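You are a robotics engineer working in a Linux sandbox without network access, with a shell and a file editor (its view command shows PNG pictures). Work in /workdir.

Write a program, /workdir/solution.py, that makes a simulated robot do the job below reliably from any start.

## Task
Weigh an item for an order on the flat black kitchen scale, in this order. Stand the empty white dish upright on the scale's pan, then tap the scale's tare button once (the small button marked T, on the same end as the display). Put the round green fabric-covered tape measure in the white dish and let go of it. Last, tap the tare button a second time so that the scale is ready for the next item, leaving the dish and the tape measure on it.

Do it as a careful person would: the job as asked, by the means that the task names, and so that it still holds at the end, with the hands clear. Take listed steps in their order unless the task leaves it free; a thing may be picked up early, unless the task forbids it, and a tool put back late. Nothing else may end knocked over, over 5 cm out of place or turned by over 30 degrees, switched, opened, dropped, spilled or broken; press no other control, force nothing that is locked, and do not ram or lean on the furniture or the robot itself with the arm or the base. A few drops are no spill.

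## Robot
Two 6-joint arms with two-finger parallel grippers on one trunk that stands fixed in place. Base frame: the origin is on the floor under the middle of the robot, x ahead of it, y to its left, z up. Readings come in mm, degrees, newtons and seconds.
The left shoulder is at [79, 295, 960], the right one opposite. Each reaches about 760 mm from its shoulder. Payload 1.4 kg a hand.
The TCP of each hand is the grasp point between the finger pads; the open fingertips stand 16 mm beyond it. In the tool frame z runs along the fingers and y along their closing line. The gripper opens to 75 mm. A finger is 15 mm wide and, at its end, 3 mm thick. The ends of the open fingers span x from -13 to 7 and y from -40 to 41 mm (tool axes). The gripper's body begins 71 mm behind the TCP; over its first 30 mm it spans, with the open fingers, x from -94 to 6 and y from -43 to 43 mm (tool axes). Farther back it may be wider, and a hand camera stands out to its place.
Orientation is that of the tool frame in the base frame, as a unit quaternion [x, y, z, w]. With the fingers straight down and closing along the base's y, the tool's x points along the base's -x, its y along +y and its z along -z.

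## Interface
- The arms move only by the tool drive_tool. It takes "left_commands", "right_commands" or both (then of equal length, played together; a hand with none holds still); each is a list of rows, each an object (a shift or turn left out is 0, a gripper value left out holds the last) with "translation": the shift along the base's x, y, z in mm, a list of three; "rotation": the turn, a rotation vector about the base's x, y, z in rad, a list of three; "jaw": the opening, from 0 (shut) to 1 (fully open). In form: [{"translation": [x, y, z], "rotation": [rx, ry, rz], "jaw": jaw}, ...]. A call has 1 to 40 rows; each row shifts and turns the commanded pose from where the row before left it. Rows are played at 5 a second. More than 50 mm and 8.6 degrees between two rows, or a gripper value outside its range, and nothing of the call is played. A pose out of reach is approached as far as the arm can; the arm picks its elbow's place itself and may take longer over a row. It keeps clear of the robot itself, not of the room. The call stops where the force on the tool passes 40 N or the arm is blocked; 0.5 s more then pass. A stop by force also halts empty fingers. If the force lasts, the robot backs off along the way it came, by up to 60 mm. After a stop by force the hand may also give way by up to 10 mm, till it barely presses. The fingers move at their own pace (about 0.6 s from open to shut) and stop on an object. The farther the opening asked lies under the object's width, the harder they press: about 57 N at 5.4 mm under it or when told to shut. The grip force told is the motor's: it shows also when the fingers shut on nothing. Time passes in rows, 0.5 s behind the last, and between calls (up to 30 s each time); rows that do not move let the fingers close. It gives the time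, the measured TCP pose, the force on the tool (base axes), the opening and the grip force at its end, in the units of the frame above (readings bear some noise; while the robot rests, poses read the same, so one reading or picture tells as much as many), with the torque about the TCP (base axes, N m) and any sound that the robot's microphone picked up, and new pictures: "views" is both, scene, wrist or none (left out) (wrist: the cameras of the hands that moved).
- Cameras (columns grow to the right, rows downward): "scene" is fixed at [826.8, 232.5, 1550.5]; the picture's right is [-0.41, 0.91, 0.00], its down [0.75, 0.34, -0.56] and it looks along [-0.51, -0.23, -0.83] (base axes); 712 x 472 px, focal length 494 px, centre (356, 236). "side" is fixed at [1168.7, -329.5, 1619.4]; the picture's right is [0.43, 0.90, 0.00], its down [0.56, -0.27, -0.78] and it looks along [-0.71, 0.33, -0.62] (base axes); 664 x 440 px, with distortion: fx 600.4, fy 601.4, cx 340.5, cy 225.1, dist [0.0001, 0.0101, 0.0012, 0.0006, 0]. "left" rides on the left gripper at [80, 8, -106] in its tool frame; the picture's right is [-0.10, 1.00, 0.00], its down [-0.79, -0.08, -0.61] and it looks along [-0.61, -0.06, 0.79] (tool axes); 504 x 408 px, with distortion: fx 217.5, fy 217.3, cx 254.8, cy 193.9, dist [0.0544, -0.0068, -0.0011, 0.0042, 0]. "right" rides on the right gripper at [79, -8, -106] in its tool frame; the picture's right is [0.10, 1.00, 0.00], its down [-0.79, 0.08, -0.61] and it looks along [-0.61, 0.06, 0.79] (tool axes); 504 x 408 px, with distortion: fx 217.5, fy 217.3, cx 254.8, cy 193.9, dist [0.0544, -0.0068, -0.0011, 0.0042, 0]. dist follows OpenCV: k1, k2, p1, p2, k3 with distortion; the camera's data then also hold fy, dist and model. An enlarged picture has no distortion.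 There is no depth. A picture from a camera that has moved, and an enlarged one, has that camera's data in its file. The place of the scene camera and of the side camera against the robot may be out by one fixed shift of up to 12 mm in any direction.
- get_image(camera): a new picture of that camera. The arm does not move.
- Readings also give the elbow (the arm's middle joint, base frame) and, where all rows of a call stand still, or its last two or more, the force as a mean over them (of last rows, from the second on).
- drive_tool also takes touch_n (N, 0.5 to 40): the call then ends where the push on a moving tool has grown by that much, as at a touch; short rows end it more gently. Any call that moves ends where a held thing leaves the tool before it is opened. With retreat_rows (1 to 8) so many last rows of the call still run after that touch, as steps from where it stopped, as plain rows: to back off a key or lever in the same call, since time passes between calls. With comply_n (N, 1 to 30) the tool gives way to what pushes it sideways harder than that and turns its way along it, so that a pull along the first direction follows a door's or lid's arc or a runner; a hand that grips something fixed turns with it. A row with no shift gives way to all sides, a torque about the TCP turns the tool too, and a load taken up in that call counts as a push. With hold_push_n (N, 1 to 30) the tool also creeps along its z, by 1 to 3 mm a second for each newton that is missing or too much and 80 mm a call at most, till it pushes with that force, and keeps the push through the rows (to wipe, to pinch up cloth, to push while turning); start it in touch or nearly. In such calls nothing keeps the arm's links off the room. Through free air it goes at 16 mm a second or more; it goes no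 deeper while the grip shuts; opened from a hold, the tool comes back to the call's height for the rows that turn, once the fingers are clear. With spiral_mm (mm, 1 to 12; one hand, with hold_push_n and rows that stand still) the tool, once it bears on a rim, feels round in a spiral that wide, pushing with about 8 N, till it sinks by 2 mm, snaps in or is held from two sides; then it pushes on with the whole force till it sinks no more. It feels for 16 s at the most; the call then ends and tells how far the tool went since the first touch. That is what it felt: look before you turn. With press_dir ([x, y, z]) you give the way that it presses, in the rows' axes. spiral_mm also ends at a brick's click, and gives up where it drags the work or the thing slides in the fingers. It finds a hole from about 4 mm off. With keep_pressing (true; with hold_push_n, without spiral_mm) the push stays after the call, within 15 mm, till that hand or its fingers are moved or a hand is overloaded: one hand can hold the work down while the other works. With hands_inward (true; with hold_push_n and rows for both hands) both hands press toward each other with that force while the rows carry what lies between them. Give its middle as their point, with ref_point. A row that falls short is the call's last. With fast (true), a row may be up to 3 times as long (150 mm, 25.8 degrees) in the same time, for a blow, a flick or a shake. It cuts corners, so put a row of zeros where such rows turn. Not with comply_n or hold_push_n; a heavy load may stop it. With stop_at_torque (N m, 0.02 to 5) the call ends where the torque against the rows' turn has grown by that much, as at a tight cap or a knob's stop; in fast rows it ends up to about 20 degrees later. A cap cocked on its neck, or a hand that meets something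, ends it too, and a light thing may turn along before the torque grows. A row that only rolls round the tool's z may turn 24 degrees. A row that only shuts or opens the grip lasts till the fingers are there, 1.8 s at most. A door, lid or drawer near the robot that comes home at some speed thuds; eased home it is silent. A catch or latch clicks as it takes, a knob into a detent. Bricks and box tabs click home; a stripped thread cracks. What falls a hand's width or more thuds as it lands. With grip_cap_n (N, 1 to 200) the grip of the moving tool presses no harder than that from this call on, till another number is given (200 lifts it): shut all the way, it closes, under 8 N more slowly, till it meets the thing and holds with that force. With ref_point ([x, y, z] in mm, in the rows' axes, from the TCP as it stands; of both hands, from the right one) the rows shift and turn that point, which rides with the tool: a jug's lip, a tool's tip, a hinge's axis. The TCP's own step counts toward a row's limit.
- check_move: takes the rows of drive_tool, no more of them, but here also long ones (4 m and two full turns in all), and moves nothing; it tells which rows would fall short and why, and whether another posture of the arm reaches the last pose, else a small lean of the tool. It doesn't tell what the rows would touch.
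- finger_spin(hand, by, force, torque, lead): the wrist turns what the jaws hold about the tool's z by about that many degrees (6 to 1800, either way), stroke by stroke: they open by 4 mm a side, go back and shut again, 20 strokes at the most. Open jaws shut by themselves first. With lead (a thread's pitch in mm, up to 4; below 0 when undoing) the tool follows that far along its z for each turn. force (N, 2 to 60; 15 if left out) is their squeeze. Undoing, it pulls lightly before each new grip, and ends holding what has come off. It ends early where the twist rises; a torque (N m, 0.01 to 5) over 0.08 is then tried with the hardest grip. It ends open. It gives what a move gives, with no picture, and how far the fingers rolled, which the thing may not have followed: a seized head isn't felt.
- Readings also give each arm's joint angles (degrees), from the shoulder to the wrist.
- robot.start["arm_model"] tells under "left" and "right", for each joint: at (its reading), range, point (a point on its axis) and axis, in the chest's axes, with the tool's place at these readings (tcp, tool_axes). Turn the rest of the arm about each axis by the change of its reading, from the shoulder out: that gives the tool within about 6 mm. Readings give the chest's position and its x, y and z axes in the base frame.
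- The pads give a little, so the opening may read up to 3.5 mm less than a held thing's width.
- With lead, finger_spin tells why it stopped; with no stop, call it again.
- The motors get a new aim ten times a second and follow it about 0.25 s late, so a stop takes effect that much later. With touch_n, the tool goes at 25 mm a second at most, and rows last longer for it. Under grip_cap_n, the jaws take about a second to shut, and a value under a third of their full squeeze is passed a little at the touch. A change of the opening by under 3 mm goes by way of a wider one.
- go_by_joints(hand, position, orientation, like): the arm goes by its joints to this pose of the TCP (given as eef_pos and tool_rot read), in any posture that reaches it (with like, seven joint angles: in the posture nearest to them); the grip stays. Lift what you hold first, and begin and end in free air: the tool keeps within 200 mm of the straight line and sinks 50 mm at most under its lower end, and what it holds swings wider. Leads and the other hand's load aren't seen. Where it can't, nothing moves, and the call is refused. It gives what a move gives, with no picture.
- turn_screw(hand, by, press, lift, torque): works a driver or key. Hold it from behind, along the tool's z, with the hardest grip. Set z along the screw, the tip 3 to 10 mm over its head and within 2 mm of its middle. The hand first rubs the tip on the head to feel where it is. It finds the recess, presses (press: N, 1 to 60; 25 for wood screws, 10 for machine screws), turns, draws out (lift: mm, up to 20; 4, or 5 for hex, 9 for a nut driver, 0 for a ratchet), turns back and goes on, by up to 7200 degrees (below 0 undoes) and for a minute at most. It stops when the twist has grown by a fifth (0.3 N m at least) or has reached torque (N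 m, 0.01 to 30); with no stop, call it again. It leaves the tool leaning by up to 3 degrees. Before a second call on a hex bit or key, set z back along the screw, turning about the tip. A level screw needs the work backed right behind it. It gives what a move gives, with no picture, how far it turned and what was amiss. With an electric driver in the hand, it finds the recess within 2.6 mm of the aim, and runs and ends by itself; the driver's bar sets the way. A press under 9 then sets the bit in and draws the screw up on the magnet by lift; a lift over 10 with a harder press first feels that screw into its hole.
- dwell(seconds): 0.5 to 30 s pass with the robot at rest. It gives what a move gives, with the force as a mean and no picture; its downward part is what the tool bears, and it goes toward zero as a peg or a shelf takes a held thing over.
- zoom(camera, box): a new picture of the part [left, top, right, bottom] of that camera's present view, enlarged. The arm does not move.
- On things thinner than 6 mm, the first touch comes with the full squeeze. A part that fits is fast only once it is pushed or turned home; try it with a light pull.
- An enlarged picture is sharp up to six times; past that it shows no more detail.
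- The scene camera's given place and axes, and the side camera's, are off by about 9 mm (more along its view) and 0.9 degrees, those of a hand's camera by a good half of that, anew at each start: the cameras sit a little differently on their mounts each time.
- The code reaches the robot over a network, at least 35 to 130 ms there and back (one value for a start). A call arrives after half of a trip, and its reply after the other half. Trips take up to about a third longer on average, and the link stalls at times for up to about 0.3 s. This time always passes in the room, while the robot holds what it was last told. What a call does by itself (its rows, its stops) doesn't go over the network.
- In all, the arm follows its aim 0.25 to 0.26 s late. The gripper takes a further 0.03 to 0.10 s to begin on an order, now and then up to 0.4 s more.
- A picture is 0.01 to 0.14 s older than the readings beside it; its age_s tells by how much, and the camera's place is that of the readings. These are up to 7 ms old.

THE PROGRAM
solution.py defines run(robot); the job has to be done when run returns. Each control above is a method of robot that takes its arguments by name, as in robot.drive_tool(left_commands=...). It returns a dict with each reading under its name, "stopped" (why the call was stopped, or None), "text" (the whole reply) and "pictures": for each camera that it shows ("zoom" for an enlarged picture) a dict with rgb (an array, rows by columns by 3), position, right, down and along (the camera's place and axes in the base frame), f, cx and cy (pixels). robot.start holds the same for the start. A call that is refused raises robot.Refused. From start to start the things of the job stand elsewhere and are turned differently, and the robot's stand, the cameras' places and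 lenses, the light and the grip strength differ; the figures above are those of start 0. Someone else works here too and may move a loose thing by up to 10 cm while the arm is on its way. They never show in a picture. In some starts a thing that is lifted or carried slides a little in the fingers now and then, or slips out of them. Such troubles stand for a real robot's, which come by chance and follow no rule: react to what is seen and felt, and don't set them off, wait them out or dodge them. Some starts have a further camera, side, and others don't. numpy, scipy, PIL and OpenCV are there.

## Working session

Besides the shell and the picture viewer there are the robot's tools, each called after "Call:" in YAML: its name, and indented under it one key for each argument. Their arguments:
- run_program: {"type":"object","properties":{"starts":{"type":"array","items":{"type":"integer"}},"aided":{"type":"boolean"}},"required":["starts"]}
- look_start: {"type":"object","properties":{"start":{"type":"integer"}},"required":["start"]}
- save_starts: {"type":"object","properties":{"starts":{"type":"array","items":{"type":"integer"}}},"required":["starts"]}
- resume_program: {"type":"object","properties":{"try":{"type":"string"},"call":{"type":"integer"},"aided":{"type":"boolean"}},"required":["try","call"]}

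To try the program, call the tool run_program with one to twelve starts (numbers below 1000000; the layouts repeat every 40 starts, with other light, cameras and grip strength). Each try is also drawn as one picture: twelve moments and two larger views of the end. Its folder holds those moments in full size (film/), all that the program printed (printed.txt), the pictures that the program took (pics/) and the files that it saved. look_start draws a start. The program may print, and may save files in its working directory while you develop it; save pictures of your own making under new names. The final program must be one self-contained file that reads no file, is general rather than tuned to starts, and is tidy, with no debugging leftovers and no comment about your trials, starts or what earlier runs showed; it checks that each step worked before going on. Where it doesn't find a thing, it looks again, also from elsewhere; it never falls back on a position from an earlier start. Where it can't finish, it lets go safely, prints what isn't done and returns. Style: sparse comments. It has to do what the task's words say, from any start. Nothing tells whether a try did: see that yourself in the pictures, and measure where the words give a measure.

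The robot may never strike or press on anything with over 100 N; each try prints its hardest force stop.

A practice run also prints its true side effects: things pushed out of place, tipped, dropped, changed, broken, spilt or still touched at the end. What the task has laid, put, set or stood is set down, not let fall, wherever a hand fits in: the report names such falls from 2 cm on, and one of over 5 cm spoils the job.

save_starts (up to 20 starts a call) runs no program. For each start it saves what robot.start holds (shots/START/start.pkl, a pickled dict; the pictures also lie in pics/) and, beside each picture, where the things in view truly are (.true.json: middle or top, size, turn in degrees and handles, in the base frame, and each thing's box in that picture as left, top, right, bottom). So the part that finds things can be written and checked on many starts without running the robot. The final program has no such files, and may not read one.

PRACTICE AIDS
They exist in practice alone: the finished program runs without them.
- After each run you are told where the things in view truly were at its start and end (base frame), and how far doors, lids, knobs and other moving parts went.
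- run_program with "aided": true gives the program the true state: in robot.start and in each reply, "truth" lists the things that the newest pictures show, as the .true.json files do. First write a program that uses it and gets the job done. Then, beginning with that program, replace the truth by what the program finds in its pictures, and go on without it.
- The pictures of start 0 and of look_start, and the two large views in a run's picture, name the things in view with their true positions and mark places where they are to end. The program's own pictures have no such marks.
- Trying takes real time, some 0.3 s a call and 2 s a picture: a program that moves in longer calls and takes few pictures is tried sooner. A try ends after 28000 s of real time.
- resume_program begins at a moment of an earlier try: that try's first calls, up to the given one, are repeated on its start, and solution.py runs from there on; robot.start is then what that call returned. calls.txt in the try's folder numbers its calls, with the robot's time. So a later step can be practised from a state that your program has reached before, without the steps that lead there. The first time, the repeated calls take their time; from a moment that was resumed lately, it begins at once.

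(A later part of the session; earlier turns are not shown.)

Call:
run_program:
  starts: [0,4,11,17]
  aided: true

```text
start 0: the program ran to its end; ended at 167 s after 196 calls; force stops 0; side effects: dish white tipped; dish white is still touched; picture: runs/009_start0/film.png
truly, at the start (base frame, mm): glazed bead dish middle [348.0, 176.0, 772.0], turned 33.0 degrees; kitchen scale pan top [479.0, -15.0, 778.0], turned -45.0 degrees; kitchen scale tare button middle [445.0, -128.0, 779.0], slid to -0.0 (shut 0.0, open 2.0); fabric covered tape measure middle [614.0, 167.0, 790.0], turned -105.0 degrees; resin pendant middle [387.0, 324.0, 763.0], turned -15.0 degrees; resin pendant middle [363.0, 366.0, 763.0], turned -40.0 degrees; kitchen scale middle [467.0, -28.0, 769.0], turned -45.0 degrees; resin pendant middle [321.0, 390.0, 763.0], turned -65.0 degrees; round nose pliers handle middle [486.0, 304.0, 764.0], turned to -0.0 degrees (shut 0.0, open 13.0); round nose pliers middle [510.0, 316.0, 764.0], turned -37.0 degrees; spinner switch middle [507.0, 400.0, 802.0], turned to -20.0 degrees (shut -20.0, open 20.0); silver bangle middle [276.0, 467.0, 763.0], turned -45.0 degrees; small glue tube middle [559.0, 157.0, 771.0], turned -4.0 degrees; long beading needle middle [592.0, 118.0, 826.0], turned -108.0 degrees; long beading needle middle [593.0, 117.0, 827.0], turned -107.0 degrees; glue tube cap middle [557.0, 120.0, 770.0], turned -4.0 degrees
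truly, at the end (base frame, mm): glazed bead dish middle [327.0, 294.0, 954.0], turned 75.0 degrees; kitchen scale pan top [479.0, -15.0, 778.0], turned -45.0 degrees; kitchen scale tare button middle [445.0, -128.0, 779.0], slid to -0.0 (shut 0.0, open 2.0); fabric covered tape measure middle [334.0, 294.0, 955.0], turned -94.0 degrees; tape measure rewind button middle [340.0, 291.0, 966.0], slid to -0.0 (shut 0.0, open 1.0); tape measure pull tab middle [349.0, 329.0, 956.0], slid to 0.1 (shut 0.0, open 1500.0); resin pendant middle [387.0, 324.0, 763.0], turned -15.0 degrees; resin pendant middle [363.0, 366.0, 763.0], turned -40.0 degrees; resin pendant middle [321.0, 390.0, 763.0], turned -65.0 degrees; round nose pliers handle middle [486.0, 304.0, 764.0], turned to -0.0 degrees (shut 0.0, open 13.0); spinner switch middle [507.0, 400.0, 802.0], turned to -20.0 degrees (shut -20.0, open 20.0); round nose pliers middle [510.0, 316.0, 764.0], turned -37.0 degrees; silver bangle middle [276.0, 467.0, 763.0], turned -45.0 degrees; brass ring middle [208.0, 484.0, 762.0], turned -45.0 degrees; clear spinner bowl middle [558.0, 446.0, 822.0], turned -45.0 degrees; spinner turntable middle [558.0, 446.0, 801.0], turned to 0.0 degrees (shut 0.0, open 360.0)
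truly, parts that move: kitchen scale tare button slides from 0 (shut) to 2 (open) mm: -0 at the start, -0 to -0 on the way, -0 at the end; round nose pliers handle turns from 0 (shut) to 13 (open) degrees: -0 at the start, -0 to -0 on the way, -0 at the end; spinner switch turns from -20 (shut) to 20 (open) degrees: -20 at the start, -20 to -20 on the way, -20 at the end; spinner turntable turns from 0 (shut) to 360 (open) degrees: 0 at the start, 0 to 0 on the way, 0 at the end; curing lamp start button slides from 0 (shut) to 2 (open) mm: -0 at the start, -0 to -0 on the way, -0 at the end; tool drawer slides from 0 (shut) to 320 (open) mm: 0 at the start, 0 to 0 on the way, 0 at the end; tape measure rewind button slides from 0 (shut) to 1 (open) mm: -0 at the start, -0 to -0 on the way, -0 at the end; tape measure pull tab slides from 0 (shut) to 1500 (open) mm: 0 at the start, 0 to 0.1 on the way, 0.1 at the end

start 4: the program ran to its end; ended at 126 s after 132 calls; force stops 0; side effects: none; picture: runs/009_start4/film.png
truly, at the start (base frame, mm): glazed bead dish middle [230.0, 72.0, 772.0], turned -38.0 degrees; kitchen scale pan top [515.0, -51.0, 778.0], turned -45.0 degrees; kitchen scale tare button middle [480.0, -163.0, 779.0], slid to -0.0 (shut 0.0, open 2.0); fabric covered tape measure middle [649.0, 132.0, 790.0], turned -105.0 degrees; kitchen scale middle [502.0, -63.0, 769.0], turned -45.0 degrees; resin pendant middle [422.0, 289.0, 763.0], turned -15.0 degrees; resin pendant middle [398.0, 331.0, 763.0], turned -40.0 degrees; resin pendant middle [356.0, 355.0, 763.0], turned -65.0 degrees; round nose pliers handle middle [521.0, 268.0, 764.0], turned to -0.0 degrees (shut 0.0, open 13.0); glue tube cap middle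 [592.0, 84.0, 770.0], turned -4.0 degrees; small glue tube middle [594.0, 122.0, 771.0], turned -4.0 degrees; long beading needle middle [628.0, 82.0, 826.0], turned -108.0 degrees; long beading needle middle [629.0, 82.0, 827.0], turned -107.0 degrees; long beading needle middle [631.0, 83.0, 827.0], turned -108.0 degrees; tool drawer middle [331.0, 218.0, 641.0], slid to 0.0 (shut 0.0, open 320.0); glue tube cap middle [608.0, 92.0, 770.0], turned -3.0 degrees
truly, at the end (base frame, mm): glazed bead dish middle [230.0, 72.0, 772.0], turned -38.0 degrees; kitchen scale pan top [515.0, -51.0, 778.0], turned -45.0 degrees; kitchen scale tare button middle [480.0, -163.0, 779.0], slid to -0.0 (shut 0.0, open 2.0); fabric covered tape measure middle [649.0, 132.0, 790.0], turned -105.0 degrees; resin pendant middle [356.0, 355.0, 763.0], turned -65.0 degrees; resin pendant middle [398.0, 331.0, 763.0], turned -40.0 degrees; resin pendant middle [422.0, 289.0, 763.0], turned -15.0 degrees; silver bangle middle [311.0, 431.0, 763.0], turned -45.0 degrees; spinner switch middle [543.0, 365.0, 802.0], turned to -20.0 degrees (shut -20.0, open 20.0); brass ring middle [244.0, 449.0, 762.0], turned -45.0 degrees; round nose pliers handle middle [521.0, 268.0, 764.0], turned to -0.0 degrees (shut 0.0, open 13.0); round nose pliers middle [545.0, 280.0, 764.0], turned -37.0 degrees; curing lamp start button middle [508.0, 516.0, 827.0], slid to -0.0 (shut 0.0, open 2.0); clear spinner bowl middle [594.0, 410.0, 822.0], turned -45.0 degrees; measuring jug middle [191.0, 552.0, 832.0], turned 140.0 degrees; spinner turntable middle [594.0, 410.0, 801.0], turned to 0.0 degrees (shut 0.0, open 360.0)
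truly, parts that move: kitchen scale tare button slides from 0 (shut) to 2 (open) mm: -0 at the start, -0 to -0 on the way, -0 at the end; round nose pliers handle turns from 0 (shut) to 13 (open) degrees: -0 at the start, -0 to -0 on the way, -0 at the end; tool drawer slides from 0 (shut) to 320 (open) mm: 0 at the start, 0 to 0 on the way, 0 at the end; spinner switch turns from -20 (shut) to 20 (open) degrees: -20 at the start, -20 to -20 on the way, -20 at the end; curing lamp start button slides from 0 (shut) to 2 (open) mm: -0 at the start, -0 to -0 on the way, -0 at the end; spinner turntable turns from 0 (shut) to 360 (open) degrees: 0 at the start, 0 to 0 on the way, 0 at the end

start 11: the program ran to its end; ended at 108 s after 135 calls; force stops 0; side effects: none; picture: runs/009_start11/film.png
truly, at the start (base frame, mm): glazed bead dish middle [267.0, 141.0, 772.0], turned -99.0 degrees; kitchen scale pan top [479.0, -86.0, 778.0], turned -45.0 degrees; kitchen scale tare button middle [445.0, -199.0, 779.0], slid to -0.0 (shut 0.0, open 2.0); fabric covered tape measure middle [614.0, 96.0, 790.0], turned -105.0 degrees; resin pendant middle [387.0, 254.0, 763.0], turned -15.0 degrees; kitchen scale middle [467.0, -99.0, 769.0], turned -45.0 degrees; resin pendant middle [363.0, 295.0, 763.0], turned -40.0 degrees; resin pendant middle [321.0, 320.0, 763.0], turned -65.0 degrees; round nose pliers handle middle [486.0, 233.0, 764.0], turned to -0.0 degrees (shut 0.0, open 13.0); round nose pliers middle [510.0, 245.0, 764.0], turned -37.0 degrees; spinner switch middle [508.0, 330.0, 802.0], turned to -20.0 degrees (shut -20.0, open 20.0); small glue tube middle [559.0, 87.0, 771.0], turned -4.0 degrees; long beading needle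 middle [593.0, 46.0, 827.0], turned -107.0 degrees; glue tube cap middle [557.0, 49.0, 770.0], turned -4.0 degrees; silver bangle middle [276.0, 396.0, 763.0], turned -45.0 degrees; long beading needle middle [596.0, 48.0, 827.0], turned -108.0 degrees
truly, at the end (base frame, mm): glazed bead dish middle [480.0, -85.0, 790.0], turned -104.0 degrees; kitchen scale pan top [479.0, -86.0, 778.0], turned -45.0 degrees; kitchen scale tare button middle [445.0, -199.0, 779.0], slid to -0.0 (shut 0.0, open 2.0); fabric covered tape measure middle [479.0, -84.0, 796.0], turned -144.0 degrees; resin pendant middle [363.0, 295.0, 763.0], turned -40.0 degrees; resin pendant middle [321.0, 320.0, 763.0], turned -65.0 degrees; resin pendant middle [387.0, 254.0, 763.0], turned -15.0 degrees; spinner switch middle [508.0, 330.0, 802.0], turned to -20.0 degrees (shut -20.0, open 20.0); silver bangle middle [276.0, 396.0, 763.0], turned -45.0 degrees; round nose pliers handle middle [486.0, 233.0, 764.0], turned to -0.0 degrees (shut 0.0, open 13.0); round nose pliers middle [510.0, 245.0, 764.0], turned -37.0 degrees; curing lamp start button middle [473.0, 480.0, 827.0], slid to -0.0 (shut 0.0, open 2.0); clear spinner bowl middle [559.0, 375.0, 822.0], turned -45.0 degrees; brass ring middle [209.0, 414.0, 762.0], turned -45.0 degrees; spinner turntable middle [559.0, 375.0, 801.0], turned to 0.0 degrees (shut 0.0, open 360.0); electric bead spinner middle [549.0, 365.0, 778.0], turned -45.0 degrees
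truly, parts that move: kitchen scale tare button slides from 0 (shut) to 2 (open) mm: -0 at the start, -0 to -0 on the way, -0 at the end; round nose pliers handle turns from 0 (shut) to 13 (open) degrees: -0 at the start, -0 to -0 on the way, -0 at the end; spinner switch turns from -20 (shut) to 20 (open) degrees: -20 at the start, -20 to -20 on the way, -20 at the end; curing lamp start button slides from 0 (shut) to 2 (open) mm: -0 at the start, -0 to -0 on the way, -0 at the end; spinner turntable turns from 0 (shut) to 360 (open) degrees: 0 at the start, 0 to 0 on the way, 0 at the end; tape measure rewind button slides from 0 (shut) to 1 (open) mm: -0 at the start, -0 to -0 on the way, -0 at the end; tape measure pull tab slides from 0 (shut) to 1500 (open) mm: 0 at the start, 0 to 0 on the way, -0 at the end

start 17: the program ran to its end; ended at 113 s after 147 calls; force stops 0; side effects: dish white tipped; dish white is still touched; picture: runs/009_start17/film.png
truly, at the start (base frame, mm): glazed bead dish middle [267.0, 63.0, 772.0], turned 55.0 degrees; kitchen scale pan top [515.0, -51.0, 778.0], turned -45.0 degrees; kitchen scale tare button middle [480.0, -163.0, 779.0], slid to -0.0 (shut 0.0, open 2.0); fabric covered tape measure middle [649.0, 132.0, 790.0], turned -105.0 degrees; resin pendant middle [422.0, 289.0, 763.0], turned -15.0 degrees; resin pendant middle [398.0, 331.0, 763.0], turned -40.0 degrees; resin pendant middle [357.0, 355.0, 763.0], turned -65.0 degrees; kitchen scale middle [502.0, -64.0, 769.0], turned -45.0 degrees; round nose pliers handle middle [521.0, 268.0, 764.0], turned to -0.0 degrees (shut 0.0, open 13.0); tool drawer middle [331.0, 218.0, 641.0], slid to 0.0 (shut 0.0, open 320.0); round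 nose pliers middle [546.0, 280.0, 764.0], turned -37.0 degrees; small glue tube middle [594.0, 122.0, 771.0], turned -4.0 degrees; glue tube cap middle [592.0, 84.0, 770.0], turned -4.0 degrees; silver bangle middle [311.0, 431.0, 763.0], turned -45.0 degrees; small glue tube middle [610.0, 130.0, 769.0], turned -3.0 degrees; glue tube cap middle [608.0, 92.0, 770.0], turned -3.0 degrees
truly, at the end (base frame, mm): glazed bead dish middle [320.0, 304.0, 955.0], turned 102.0 degrees; kitchen scale pan top [515.0, -51.0, 778.0], turned -45.0 degrees; kitchen scale tare button middle [480.0, -163.0, 779.0], slid to -0.0 (shut 0.0, open 2.0); fabric covered tape measure middle [327.0, 305.0, 957.0], turned -94.0 degrees; tape measure rewind button middle [334.0, 302.0, 967.0], slid to -0.0 (shut 0.0, open 1.0); tape measure pull tab middle [342.0, 340.0, 958.0], slid to 0.1 (shut 0.0, open 1500.0); resin pendant middle [357.0, 355.0, 763.0], turned -65.0 degrees; resin pendant middle [398.0, 331.0, 763.0], turned -40.0 degrees; resin pendant middle [422.0, 289.0, 763.0], turned -15.0 degrees; silver bangle middle [311.0, 431.0, 763.0], turned -45.0 degrees; brass ring middle [244.0, 449.0, 762.0], turned -45.0 degrees; spinner switch middle [543.0, 365.0, 802.0], turned to -20.0 degrees (shut -20.0, open 20.0); round nose pliers handle middle [521.0, 268.0, 764.0], turned to -0.0 degrees (shut 0.0, open 13.0); round nose pliers middle [546.0, 280.0, 764.0], turned -37.0 degrees; measuring jug middle [191.0, 552.0, 832.0], turned 140.0 degrees; curing lamp start button middle [508.0, 515.0, 827.0], slid to -0.0 (shut 0.0, open 2.0)
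truly, parts that move: kitchen scale tare button slides from 0 (shut) to 2 (open) mm: -0 at the start, -0 to -0 on the way, -0 at the end; round nose pliers handle turns from 0 (shut) to 13 (open) degrees: -0 at the start, -0 to -0 on the way, -0 at the end; tool drawer slides from 0 (shut) to 320 (open) mm: 0 at the start, 0 to 0 on the way, 0 at the end; spinner switch turns from -20 (shut) to 20 (open) degrees: -20 at the start, -20 to -20 on the way, -20 at the end; curing lamp start button slides from 0 (shut) to 2 (open) mm: -0 at the start, -0 to -0 on the way, -0 at the end; cleaner start button slides from 0 (shut) to 2 (open) mm: -0 at the start, -0 to -0 on the way, -0 at the end; spinner turntable turns from 0 (shut) to 360 (open) degrees: 0 at the start, 0 to 0 on the way, 0 at the end; tape measure rewind button slides from 0 (shut) to 1 (open) mm: -0 at the start, -0 to -0 on the way, -0 at the end
```

```bash
cd /workdir/dev; python3 brief.py '009*'
```

```text
009_start0 #4 scene dish .35 x3; |take_dish (left c534.1 r0 -23/15) #7 left dish .07 x2; #8 left dish .84 x37; **Trouble: the dish is not where it was |recover #10 scene dish .80 x42; |take_dish (left c531.9 r0 -25/15) |put_dish (left c0.0 r0 -27/22) |tare (right c478.8 r0 24/10) D40.5 click D28.5 |take_tape T54:.28 T51:.56 T54:.28 (left c6.3 r3 -52/54) T52:.55 (left c6.4 r3 -52/54) |put_tape (left c631.2 r0 -53/53) #47 left dish .59 x1; #48 left dish .28 x6; #49 left dish .46 x15; **Trouble: the dish is not where it was |recover #50 left tape .48 x1; #51 scene dish .51 x0; |put_tape #52 left tape .53 x1; (left c697.1 r0 -53/53) #56 left dish .32 x6; #57 left dish .35 x16; **Trouble: the dish is not where it was |recover #58 left tape .53 x2; #59 scene dish .49 x0; |put_tape #60 left tape .50 x2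; (left c678.9 r0 -53/53) #64 left dish .30 x8; #65 left dish .37 x14; **Trouble: the dish is  ... was |recover #85 left tape .34 x2; #86 left tape .49 x8; #88 scene dish .06 x21; #89 scene dish .06 x10; #90 side dish .09 x24; #91 side dish .07 x16;
pe
    self.place_dish()
    ~~~~~~~~~~~~~~~^^
  File "solution.py", line 843, in place_dish
    self.locate("dish")
    ~~~~~~~~~~~^^^^^^^^
  File "solution.py", line 804, in locate
    if self.confirm(name) or self.search(name, [*self.fixed, *self.arms]):
                             ~~~~~~~~~~~^^^^^^^^^^^^^^^^^^^^^^^^^^^^^^^^^
  File "solution.py", line 694, in search
    kinds = [KINDS[name]] + [KINDS["tape"]] * (name == "dish" and self.filled)
                            ~~~~~~~~~~~~~~~~^~~~~~~~~~~~~~~~~~~~~~~~~~~~~~~~~~
TypeError: can't multiply sequence by non-int of type 'numpy.bool'


009_start11 |take_dish (right c497.0 r0 65/15) #4 right scale .20 x1; |put_dish (right c0.0 r0 60/16) |tare (right c444.9 r0 15/10) D40.5 click D29.0 |take_tape T54:0.16 T52:.52 T54:.43 (left c6.3 r3 -56/52) T53:.58 (left c5.8 r1 -56/52) |put_tape (left c631.2 r0 -56/51) F0.96 |tare F0.95 (right c444.8 r0 15/10) D40.5 click D28.5 F0.95 **Done.
009_start17 #0 fingers .40 x8; #5 scene dish .33 x3; |take_dish (right c509.8 r0 60/15) #6 right scale .09 x4; |put_dish (right c0.0 r0 58/21) |tare (right c486.1 r0 17/10) D40.5 click D28.5 |take_tape T52:.23 T52:.37 T53:.56 (left c6.6 r2 -56/54) T51:.59 (left c6.4 r0 -56/54) #37 left tape .57 x3; |put_tape (left c664.6 r0 -56/53) #44 left dish .35 x3; #45 left dish .31 x8; **Trouble: the dish is not where it was |recover #46 left tape .47 x1; #47 scene dish .57 x0; |put_tape #48 left tape .44 x2; (left c718.4 r0 -56/53) #53 left dish .26 x5; #54 left dish .53 x9; **Trouble: the dish is not where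 it was |recover #55 left tape .35 x15; #56 left tape .44 x8; #58 scene dish .05 x15; #59 scene dish .07 x12; #60 side dish .14 x12; #61 side dish .13 x8;
pe
    self.place_dish()
    ~~~~~~~~~~~~~~~^^
  File "solution.py", line 843, in place_dish
    self.locate("dish")
    ~~~~~~~~~~~^^^^^^^^
  File "solution.py", line 804, in locate
    if self.confirm(name) or self.search(name, [*self.fixed, *self.arms]):
                             ~~~~~~~~~~~^^^^^^^^^^^^^^^^^^^^^^^^^^^^^^^^^
  File "solution.py", line 694, in search
    kinds = [KINDS[name]] + [KINDS["tape"]] * (name == "dish" and self.filled)
                            ~~~~~~~~~~~~~~~~^~~~~~~~~~~~~~~~~~~~~~~~~~~~~~~~~~
TypeError: can't multiply sequence by non-int of type 'numpy.bool'


009_start4 |take_dish (right c524.9 r2 86/15) #5 right scale .30 x7; #8 right dish .43 x0; #9 right dish .16 x8; **Trouble: the dish is not where it was |recover |take_dish (right c518.4 r0 65/15) #12 right scale .11 x1; #14 right dish .46 x2; #15 right dish .08 x0; #16 right dish .07 x0; **Trouble: the dish is not where it was |recover |take_dish (right c520.9 r0 65/15) #19 right scale .09 x1; #21 right dish .49 x2; #22 right dish .14 x0; #23 right dish .15 x0; **Trouble: the dish is not where it was |recover |take_dish (right c521.3 r0 65/15) #26 right scale .09 x1; #28 right dish .46 x1; #29 right dish .11 x0; #30 right dish .12 x0; **Trouble: the dish is not where it was |recover |take_dish (right c521.6 r0 65/15) #33 right scale .09 x1; #35 right dish .49 x1; #36 right dish .07 x0; #37 right dish .09 x1; **Trouble: the dish is not where it was |recover |take_dish (right c522.0 r0 65 ... *Trouble: the dish is not where it was |recover **Not done: stand the dish on the pan; tare with the empty dish; put the tape measure in the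 dish; tar
```

```bash
cd /workdir/dev; wc -l p*.py hook.py; cat p5.py
```

```text
  308 p1.py
   74 p2.py
  186 p3.py
  186 p4.py
  322 p5.py
   80 hook.py
 1156 total


def holding(attitude, grip, point):
    """The tool's pose that brings a point of the tool to a point of the room."""
    return Pose(point - attitude @ np.asarray(grip, float), attitude)


def drawn_back(pose, distance):
    return pose * Pose([0, 0, -distance])


def choose(options, what):
    """Of options (cost, arm, poses, result), the result of the cheapest that its arm can go through."""
    for _, arm, poses, result in sorted(options, key=lambda option: option[0]):
        if arm.can(poses):
            return result
    raise Trouble(f"the {what} is out of reach")


class Job(Scene):
    def __init__(self, robot):
        super().__init__(robot)
        self.taps = 0

    @property
    def free_arms(self):
        return [arm for arm in self.arms.values() if arm not in (self.holder("dish"), self.holder("tape"))]

    def park(self, arm, turn=0):
        if arm.pose.p[2] < self.table + 90:
            arm.move(drawn_back(arm.pose, 30), drawn_back(arm.pose, 50) + 30 * UP, pace=15)
        azimuth = -np.sign(arm.points[0, 1]) * turn
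        place = np.r_[(arm.points[0] + 280 * heading(azimuth))[:2], self.table + 210]
        if np.linalg.norm(place - arm.pose.p) > 25:
            arm.move(Pose(place, attitude(azimuth, 15)), pace=40, straight=False)

    def get_ready(self):
        for arm in self.arms.values():
            arm.jaw(75)
            for turn in (0, -12, 12, 24, 36):
                self.park(arm, turn)
                if self.see_fingers(arm):
                    break
            else:
                raise Trouble(f"the {arm.name} camera does not show the fingertips")
            self.park(arm)

    def locate(self, name):
        """Make sure of where a thing is, looking for it from further places if need be."""
        if self.confirm(name) or self.search(name, [*self.fixed, *self.arms]):
            return
        for arm, turn in product(self.free_arms, (45, 20)):
            self.park(arm, turn)
            found = self.search(name, [arm.name, *self.fixed])
            self.park(arm)
            if found:
                return
        raise Trouble(f"the {name} is nowhere to be seen")

    def watch(self, arm, name):
        if not self.follow(arm.name, name):
            raise Trouble(f"the {name} is not where it was")

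    def close_in(self, arm, name, goal, within, rounds=4):
        """Bring the hand to a pose that goes by a thing's place, looking again after each move."""
        for _ in range(rounds):
            arm.settle(goal(), within)
            self.watch(arm, name)
            miss = np.linalg.norm(goal().p - arm.pose.p)
            if not within + 0.5 < miss < 5 * within:
                break
        if miss > within + 3:
            raise Trouble(f"the hand does not get to the {name}")

    def let_go(self, name):
        arm = self.holder(name)
        self.suppose(name, Pose(self.pose(name).p))
        arm.jaw(arm.width + (14 if name == "dish" and not self.filled else 7))

    # The dish

    def dish_on_pan(self):
        dish = self.pose("dish")
        return dish.tilt < 8 and (abs(self.pose("scale").inverse()(dish.p) - PAN) < [35, 35, 6]).all()

    def place_dish(self):
        self.locate("scale")
        if not self.holder("dish"):
            self.locate("dish")
            self.look_into_dish()
            if self.dish_on_pan():
                return
            self.take_dish()
        self.put_dish(self.holder("dish"))
        if not self.dish_on_pan():
            raise Trouble("the dish does not stand on the pan")

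    def take_dish(self):
        def grasp(back, azimuth, lean, roll):
            rim = DISH_HEIGHT * UP - DISH_RADIUS * heading(azimuth)
            return drawn_back(self.pose("dish") * holding(attitude(azimuth, lean, roll), [-2, 0, -1], rim), back)

        dish, pan, options = self.pose("dish").p, self.pose("scale")(PAN), []
        for arm, turn, extra, roll in product(self.arms.values(), range(-180, 180, 20), (0, 10), (-90, 90)):
            way = arm.facing(dish) + turn, RIM_SLOPE + extra, roll
            poses = [grasp(80, *way), grasp(0, *way)]
            tip = poses[1]([0, 0, 14])
            if tip[2] > self.ground(tip, 25):
                cost = max(arm.distance(dish), arm.distance(pan)) + abs(turn) / 2 + 8 * extra
                options.append((cost, arm, poses, (arm, way)))
        arm, way = choose(options, "dish")
        arm.jaw(11 if self.filled else 22)
        arm.move(grasp(80, *way), pace=35, straight=False)
        self.see(arm.name, "scale", 0.6)
        self.watch(arm, "dish")
        self.close_in(arm, "dish", lambda: grasp(30, *way), 3)
        self.close_in(arm, "dish", lambda: grasp(0, *way), 1.5)
        arm.jaw(0)
        self.attach("dish", arm, self.pose("dish"), sigmas(4, 6))
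        arm.move(arm.pose + (self.table + SCALE_SIZE[2] + 18 - self.pose("dish").p[2]) * UP, pace=10)

    def put_dish(self, arm):
        def carrying(foot, spin, lean):
            tilt = rot(np.radians(lean) * heading(arm.facing(foot) - 90))
            dish = Pose(foot + FLOOR_RADIUS * np.radians(lean) * UP, tilt @ yaw(spin))
            return dish * self.pose("dish").inverse() * arm.pose

        def over_pan(height, spin, lean):
            return carrying(self.pose("scale")(PAN + height * UP), spin, lean)

        self.watch(arm, "dish")
        spin, options = bearing(self.pose("dish").R[:, 0]), []
        for turn, lean in product(range(-165, 166, 15), (0, 5, 10, 15, 20)):
            high, low = (over_pan(height, spin + turn, lean) for height in (18, -5))
            poses = [arm.pose.nudged((high - arm.pose) / 2), high, low, drawn_back(high, 50)]
            options.append((abs(turn) + 30 * lean, arm, poses, (spin + turn, lean)))
        way = choose(options, "pan")
        arm.move(over_pan(18, *way))
        self.watch(arm, "dish")
        self.watch(arm, "scale")
        self.close_in(arm, "scale", lambda: over_pan(7, *way), 3)
        arm.settle(over_pan(-1.5, *way), 1.5, 3)
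        self.let_go("dish")
        arm.move(drawn_back(arm.pose, 60), pace=10)
        self.see(arm.name, "scale")
        self.watch(arm, "dish")
        self.park(arm)

    # The tape measure

    def place_tape(self):
        if self.holder("tape"):
            self.locate("dish")
        else:
            self.place_dish()
            if self.filled:
                return
            self.locate("tape")
            if np.linalg.norm((self.pose("tape").p - self.pose("dish").p)[:2]) < 18:
                return
            self.take_tape()
        self.put_tape(self.holder("tape"))
        self.place_dish()
        if not self.filled:
            raise Trouble("the tape measure does not lie in the dish")

    def take_tape(self):
        def grasp(back, height, azimuth, lean):
            middle = self.pose("tape").p - back * heading(azimuth) + height * UP
            return holding(attitude(azimuth, lean), [-0.5, 0, 8], middle)

        def plan(arms):
            options, fingers = [], finger_points(71)
            for arm, turn, lean in product(arms, range(-120, 121, 3), (10, 25, 35, 40, 44, 47, 50, 52, 54, 56)):
                way = arm.facing(self.pose("tape").p) + turn, lean
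                poses = [grasp(80, 70, *way), grasp(30, 3, *way), grasp(0, 0, *way)]
                room = min(self.clearance(pose, fingers, OBSTACLES) for pose in poses)
                # A finger must push the tab aside or miss it: on the tab's very end it wedges.
                wedge = np.interp(abs((votes.argmax() - way[0] + 180) % 360 - 180), (108, 120, 138, 150), (0, 1, 1, 0))
                cost = 15 * wedge - min(room, 12) + abs(turn) / 15 + abs(lean - 48) / 10 + arm.distance(poses[2].p) / 50
                options.append((cost, arm, poses, (arm, way)))
            return choose(options, "tape measure")

        tape = self.pose("tape").p
        arm = min(self.arms.values(), key=lambda arm: arm.distance(tape))
        cameras = [*self.fixed, arm.name]
        self.park(arm, min(abs(arm.facing(tape)), 30))
        arm.jaw(71)
        self.see(arm.name, "scale", 0.6)
        votes = sum(self.tab_votes(camera) for camera in cameras)
        if self.search("vase", cameras, floor_grid(tape + 25 * UP, (120, 120), 40).reshape(-1, 3)):
            self.see(arm.name, "vase")
        self.survey(cameras, tape)
        arm, way = plan(self.arms.values())
        arm.jaw(71)
        arm.move(grasp(80, 70, *way), pace=35, straight=False)
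        self.watch(arm, "tape")
        votes += self.tab_votes(arm.name)
        _, way = plan([arm])
        self.close_in(arm, "tape", lambda: grasp(50, 25, *way), 5)
        self.close_in(arm, "tape", lambda: grasp(30, 3, *way), 2.5, 3)
        try:
            self.close_in(arm, "tape", lambda: grasp(0, 0, *way), 1.5, 2)
            arm.jaw(0)
            if abs(arm.width - 2 * TAPE_RADIUS + 1) > 4:
                raise Trouble("the fingers did not close on the tape measure's sides")
        except Trouble:
            arm.jaw(75)
            raise
        self.attach("tape", arm, self.pose("tape"), sigmas(3, 4))
        arm.move(arm.pose + max(self.table + SCALE_SIZE[2] + 30 - self.pose("tape").p[2], 15) * UP, pace=10)

    def put_tape(self, arm):
        def carrying(middle, spin):
            return holding(yaw(spin) @ held, arm.pose.inverse()(self.pose("tape").p), middle)

        def over_dish(height, spin):
            return carrying(self.pose("dish").p + (height + TAPE_HALF) * UP, spin)

        def path(via, turn):
            """Low over the table by way of a point, rising only just before the dish."""
            points = np.vstack([along([tape, via, [*dish[:2], tape[2]]], 16)[:, :3], dish])
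            distances = np.linalg.norm((points - dish)[:, :2], axis=1)
            points[:, 2] = dish[2] + TAPE_HALF + np.interp(distances, (85, 105), (DISH_HEIGHT + 11, 18))
            return [carrying(point, share * turn) for point, share in zip(points, np.linspace(0, 1, 17))]

        self.watch(arm, "tape")
        tape, dish, held = self.pose("tape").p, self.pose("dish").p, arm.pose.R
        body = np.vstack([finger_points(arm.width), arm.pose.inverse()(ring(TAPE_RADIUS + 3, tape, 24)[:, :3])])
        options = []
        for via, turn in product([(tape + dish) / 2, *ring(130, tape, 18)[:, :3]], range(-90, 91, 15)):
            poses = path(via, turn)
            tight = sum(np.exp(-self.clearance(pose, body, OBSTACLES) / 8) for pose in poses)
            cost = 300 * tight + np.linalg.norm(via - tape) + np.linalg.norm(via - dish) + abs(turn)
            options.append((cost, arm, [*poses[::4], over_dish(15, turn), over_dish(60, turn)], (poses, turn)))
        poses, spin = choose(options, "dish")
        arm.move(*poses)
        self.watch(arm, "tape")
        self.watch(arm, "dish")
        self.close_in(arm, "dish", lambda: over_dish(30, spin), 1.5)
        self.close_in(arm, "dish", lambda: over_dish(17, spin), 1.5)
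        self.let_go("tape")
        self.filled = True
        arm.move(arm.pose + 45 * UP, pace=10)
        self.park(arm)

    # The tare button

    def tare(self, count, load):
        def above(height, azimuth, lean):
            return holding(attitude(azimuth, lean), [4.5, 0, 14], self.pose("scale")(BUTTON + height * UP))

        load()
        if self.taps == count:
            return
        button, options = self.pose("scale")(BUTTON), []
        for arm, lean in product(self.arms.values(), (10, 20, 30, 40)):
            way = arm.facing(button), lean
            options.append((arm.distance(button) + 5 * lean, arm, [above(80, *way), above(-30, *way)], (arm, way)))
        arm, way = choose(options, "tare button")
        arm.jaw(0)
        arm.move(above(80, *way), pace=35, straight=False)
        self.watch(arm, "scale")
        self.close_in(arm, "scale", lambda: above(25, *way), 4)
        for depth in (9, 15, 22, 30):
            self.close_in(arm, "scale", lambda: above(10, *way), 1.5)
            before, clicks = self.reading_width(arm.name), arm.clicks
            if not (self.confirm("dish", arm.name) and self.dish_on_pan()):
                raise Trouble("the dish has left the pan")
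            try:
                arm.move(above(-depth, *way), above(-depth, *way), above(22, *way), pace=7)
            finally:
                self.taps += arm.clicks > clicks
            self.see(arm.name, "scale")
            if 15 < self.reading_width(arm.name) < before - 6:
                self.taps = count
            if self.taps == count:
                self.park(arm)
                return
        raise Trouble("the tare button does not respond")

    # The whole job

    def recover(self, finishing=False):
        for name in ("dish", "tape"):
            arm = self.holder(name)
            if arm and (finishing or not self.follow(arm.name, name)):
                if arm.width > 1:
                    place = self.pose(name).p
                    arm.move(arm.pose + (self.ground(place) + TAPE_HALF * (name == "tape") - place[2]) * UP, pace=8)
                self.let_go(name)
        for arm in self.free_arms:
            self.park(arm)

    def attempt(self, step, tries):
        for count in range(tries):
            try:
                if count:
                    self.recover()
                step()
                return True
            except (Trouble, self.robot.Refused) as trouble:
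                print("Trouble:", trouble)
        return False

    def run(self):
        steps = {"get the hands ready": self.get_ready,
                 "stand the dish on the pan": self.place_dish,
                 "tare with the empty dish": lambda: self.tare(1, self.place_dish),
                 "put the tape measure in the dish": self.place_tape,
                 "tare a second time": lambda: self.tare(2, self.place_tape),
                 "check that dish and tape measure are still on the scale": self.place_tape}
        for done, step in enumerate(steps.values()):
            if not self.attempt(step, 7):
                self.attempt(lambda: self.recover(finishing=True), 2)
                print("Not done:", "; ".join(list(steps)[done:]))
                return
        print("Done.")


def run(robot):
    Job(robot).run()
```

```bash
cd /workdir/dev; cat p4.py
```

```text
class Scene:
    """What is known of the robot and the table, and the looking that keeps it up to date."""

    def __init__(self, robot):
        self.robot, self.belief = robot, Belief()
        self.arms = {name: Arm(robot, name, self.belief) for name in ("left", "right")}
        self.lenses = {name: View(picture) for name, picture in robot.start["pictures"].items()}
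        self.fixed = [name for name in ("scene", "side") if name in self.lenses]
        self.frames, self.bulk, self.last_view, self.filled = {}, np.zeros((0, 2)), None, False
        self.attach("table", None, Pose(760 * UP), sigmas([0, 0, 10], 0))
        for name in self.fixed:
            self.attach(name, None, self.lenses[name].pose, sigmas(9, 0.7))
        for name, arm in self.arms.items():
            self.attach(name, arm, self.lenses[name].pose, sigmas(4, 0.35))

    def origin(self, parent):
        return Pose() if parent is None else parent.pose if isinstance(parent, Arm) else self.pose(parent)

    def attach(self, name, parent, pose, sigma):
        """Let a frame ride on the room, on another frame or on a hand."""
        self.frames[name] = parent, self.origin(parent).inverse() * pose
        self.belief.reset(name, sigma)

    def pose(self, name):
        parent, offset = self.frames[name]
        return self.origin(parent) * offset.nudged(self.belief[name])

    def holder(self, name):
        parent, _ = self.frames.get(name, (None, None))
        return parent if isinstance(parent, Arm) else None

    @property
    def table(self):
        return self.pose("table").p[2]

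    def ground(self, points, margin=0):
        inside = abs(self.pose("scale").inverse()(points)[..., :2]) < np.divide(SCALE_SIZE[:2], 2) + margin
        return self.table + SCALE_SIZE[2] * inside.all(-1)

    def suppose(self, name, pose):
        """Take a thing to be about there, resting on what lies under it."""
        if name == "dish":
            low, high = self.ground(pose.p, -10), self.ground(pose.p, DISH_RADIUS)
            tilt = 0.5 if low == high else 12
            height, sigma = (low + high) / 2, sigmas([15, 15, tilt / 2], [tilt, tilt, 0])
        else:
            height, sigma = {"scale": (pose.p[2], sigmas([15, 15, 0], [0, 0, 3])),
                             "tape": (pose.p[2], sigmas([15, 15, 10], [4, 4, 0])),
                             "vase": (self.table, sigmas([6, 6, 1], 0))}[name]
        self.attach(name, "table", Pose([*pose.p[:2], height], pose.R), sigma)

    def picture(self, camera, points=None):
        """A new view, enlarged to the given points of the base frame; None if they are out of sight."""
        lens, eye = self.lenses[camera], self.pose(camera)
        if points is None:
            view = View(self.robot.get_image(camera=camera)["pictures"][camera])
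        else:
            pixels = lens.pixels(eye.inverse()(points))
            if lens.shows(pixels).mean() < 0.25:
                return None
            low, high = np.clip([pixels.min(0), pixels.max(0)], 0, lens.size)
            half = np.maximum((high - low) / 2, lens.size / 10)
            box = np.clip([(low + high) / 2 - half, (low + high) / 2 + half], 0, lens.size)
            view = View(self.robot.zoom(camera=camera, box=box.ravel().tolist())["pictures"]["zoom"])
        view.pose = eye
        view.cover([(eye.inverse() * arm.pose)(part) for name, arm in self.arms.items()
                    if camera in (name, *self.fixed) for part in hand_parts(arm.width)])
        return view

    def measure(self, view, edges, paint, relative):
        """How well a shape fits the view, and the lesson that the belief can take from it."""
        expected, spread, slopes = self.belief.expect(relative)
        pose, information, agreement = view.match(edges, paint, expected, spread)
        change = pose - expected
        plausible = change @ np.linalg.solve(spread, change) < 40 and np.linalg.norm(change[:3]) < 50
        return agreement * plausible, (slopes, spread, change, information)

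    def sight(self, camera, name):
        kind, pose, eye = KINDS[name], self.pose(name), self.pose(camera)
        points = pose(kind.edges(pose.inverse()(eye.p))[:, :3])
        margin = 30 * ring(1, 0, 4)[:, :3] @ eye.R.T
        view = self.last_view = self.picture(camera, (points[:, None] + margin).reshape(-1, 3))
        if view is None:
            return 0, None
        if name == "scale" and "dish" in self.frames:
            view.cover([(eye.inverse() * self.pose("dish"))(lathe(DISH_PROFILE))])
        if name in ("dish", "vase"):
            view.open[fabric(view.rgb, view.f[0] / np.linalg.norm(pose.p - eye.p))[..., 0] > 0.2] = 0
        return self.measure(view, kind.edges, kind.paint, lambda: self.pose(camera).inverse() * self.pose(name))

    def accept(self, agreement, lesson, least):
        if agreement >= least:
            self.belief.learn(*lesson)
        return agreement >= least

    def see(self, camera, name, least=0.5):
        """Look at a thing where it is believed to be and learn from it; False if it isn't there."""
        if not self.accept(*self.sight(camera, name), least):
            return False
        self.last_view.pose = self.pose(camera)
        return True

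    def see_fingers(self, arm):
        """Find how the hand's camera sits, from the tips of the open fingers."""
        edges = fingertip_edges(arm.width)
        view = self.picture(arm.name, arm.pose(block((-20, 15), (-55, 55), (0, 25))))
        view.open[:] = 1
        return self.accept(*self.measure(view, lambda eye: edges, shades,
                                         lambda: self.pose(arm.name).inverse() * arm.pose), 0.72)

    def follow(self, camera, name):
        """Look at a thing, allowing for it to have been nudged or to have slid in the fingers."""
        for slack, least in ((1.5, 0.44), (8, 0.58)):
            turn = [0, 0, slack / 3 * (name == "scale")]
            self.belief.loosen(name, sigmas(slack, 2 * slack) if self.holder(name) else sigmas([slack, slack, 0], turn))
            if self.see(camera, name, least):
                return True
        return False

    def confirm(self, name, *cameras):
        return name in self.frames and any(self.follow(camera, name) for camera in (*cameras, *self.fixed))

    def search(self, name, cameras, within=None):
        kinds = [KINDS[name]] + [KINDS["tape"]] * (name == "dish" and self.filled)
        for camera, kind in product(cameras, kinds):
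            view, found = self.picture(camera, within), []
            for score, pose in candidates(view, kind, self.table) if view else []:
                self.suppose(name, pose)
                agreement, lesson = self.sight(camera, name)
                if agreement > 0.6:
                    found.append((score + 2 * agreement, pose, lesson, self.last_view))
            if found:
                _, pose, lesson, self.last_view = max(found, key=lambda entry: entry[0])
                self.suppose(name, pose)
                self.belief.learn(*lesson)
                return True
        self.frames.pop(name, None)
        return False

    def tab_votes(self, camera):
        """Look at the tape measure: for each degree round it, how much speaks for its pull tab being there."""
        if not self.see(camera, "tape"):
            return np.zeros(360)
        view, tape = self.last_view, self.pose("tape")
        view.cover([(view.pose.inverse() * tape)(1.05 * lathe(TAPE_PROFILE))], 0)
        plate = product(np.linspace(TAPE_RADIUS + 5, TAB_REACH - 1, 8), np.linspace(-4.5, 4.5, 8))
        rgb, seen = view.sample(tape(np.stack([ring(r, z * UP, 360)[:, :3] for r, z in plate])))
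        return ((teal(rgb) - 0.4) * seen).mean(0)

    def look_into_dish(self):
        """Note whether the dish, in the view that has just shown it, has the green tape measure in it."""
        rgb, _ = self.last_view.sample(self.pose("dish")(floor_grid(DISH_HEIGHT * UP, (16, 16), 1)))
        self.filled = (teal(rgb) > 0.5).mean() > 0.6

    def survey(self, cameras, centre):
        """Note where broad coloured things stand round a place, by every camera that sees there."""
        grid = floor_grid([*centre[:2], self.table], (280, 280), 4)
        coloured, bare = False, False
        for camera in cameras:
            rgb, seen = self.picture(camera).sample(grid)
            if seen.mean() > 0.2:
                colour = np.linalg.norm(tints(rgb, seen)[1], axis=2) > 0.15
                coloured, bare = coloured | seen & colour, bare | seen & ~colour
        broad = cv2.morphologyEx(np.uint8(coloured > bare) * np.ones(grid.shape[:2], np.uint8), cv2.MORPH_OPEN, disc(6))
        self.bulk = grid[broad > 0, :2]

    def clearance(self, pose, body, things):
        """Room that the hand's camera and the given points of the tool keep from what stands about."""
        camera, points = pose(HAND_CAMERA), pose(np.vstack([body, HAND_CAMERA]))
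        aside = cdist(camera[:, :2], self.bulk).min(1, initial=999)
        gaps = [camera[:, 2] - self.ground(camera, 10).clip(self.table + 14),
                np.maximum(aside, camera[:, 2] - self.table - 45)]
        for name, profile in things.items():
            if name in self.frames:
                (x, y, z), (radii, heights) = (points - self.pose(name).p).T, np.transpose(profile)
                gaps.append(np.maximum(np.hypot(x, y) - np.interp(z, heights, radii), z - heights[-1]))
        return np.concatenate(gaps).min()

    def reading_width(self, camera):
        """Width of the text on the scale's display."""
        grid = self.pose("scale")(floor_grid(DISPLAY, np.divide(DISPLAY_SIZE, 2) - 2.5, 0.5))
        grey = self.picture(camera, grid.reshape(-1, 3)).sample(grid)[0].mean(2)
        columns = np.flatnonzero((grey < 0.7 * np.percentile(grey, 80)).sum(0) > 2)
        return 0.5 * np.ptp(columns) if len(columns) else 0
```

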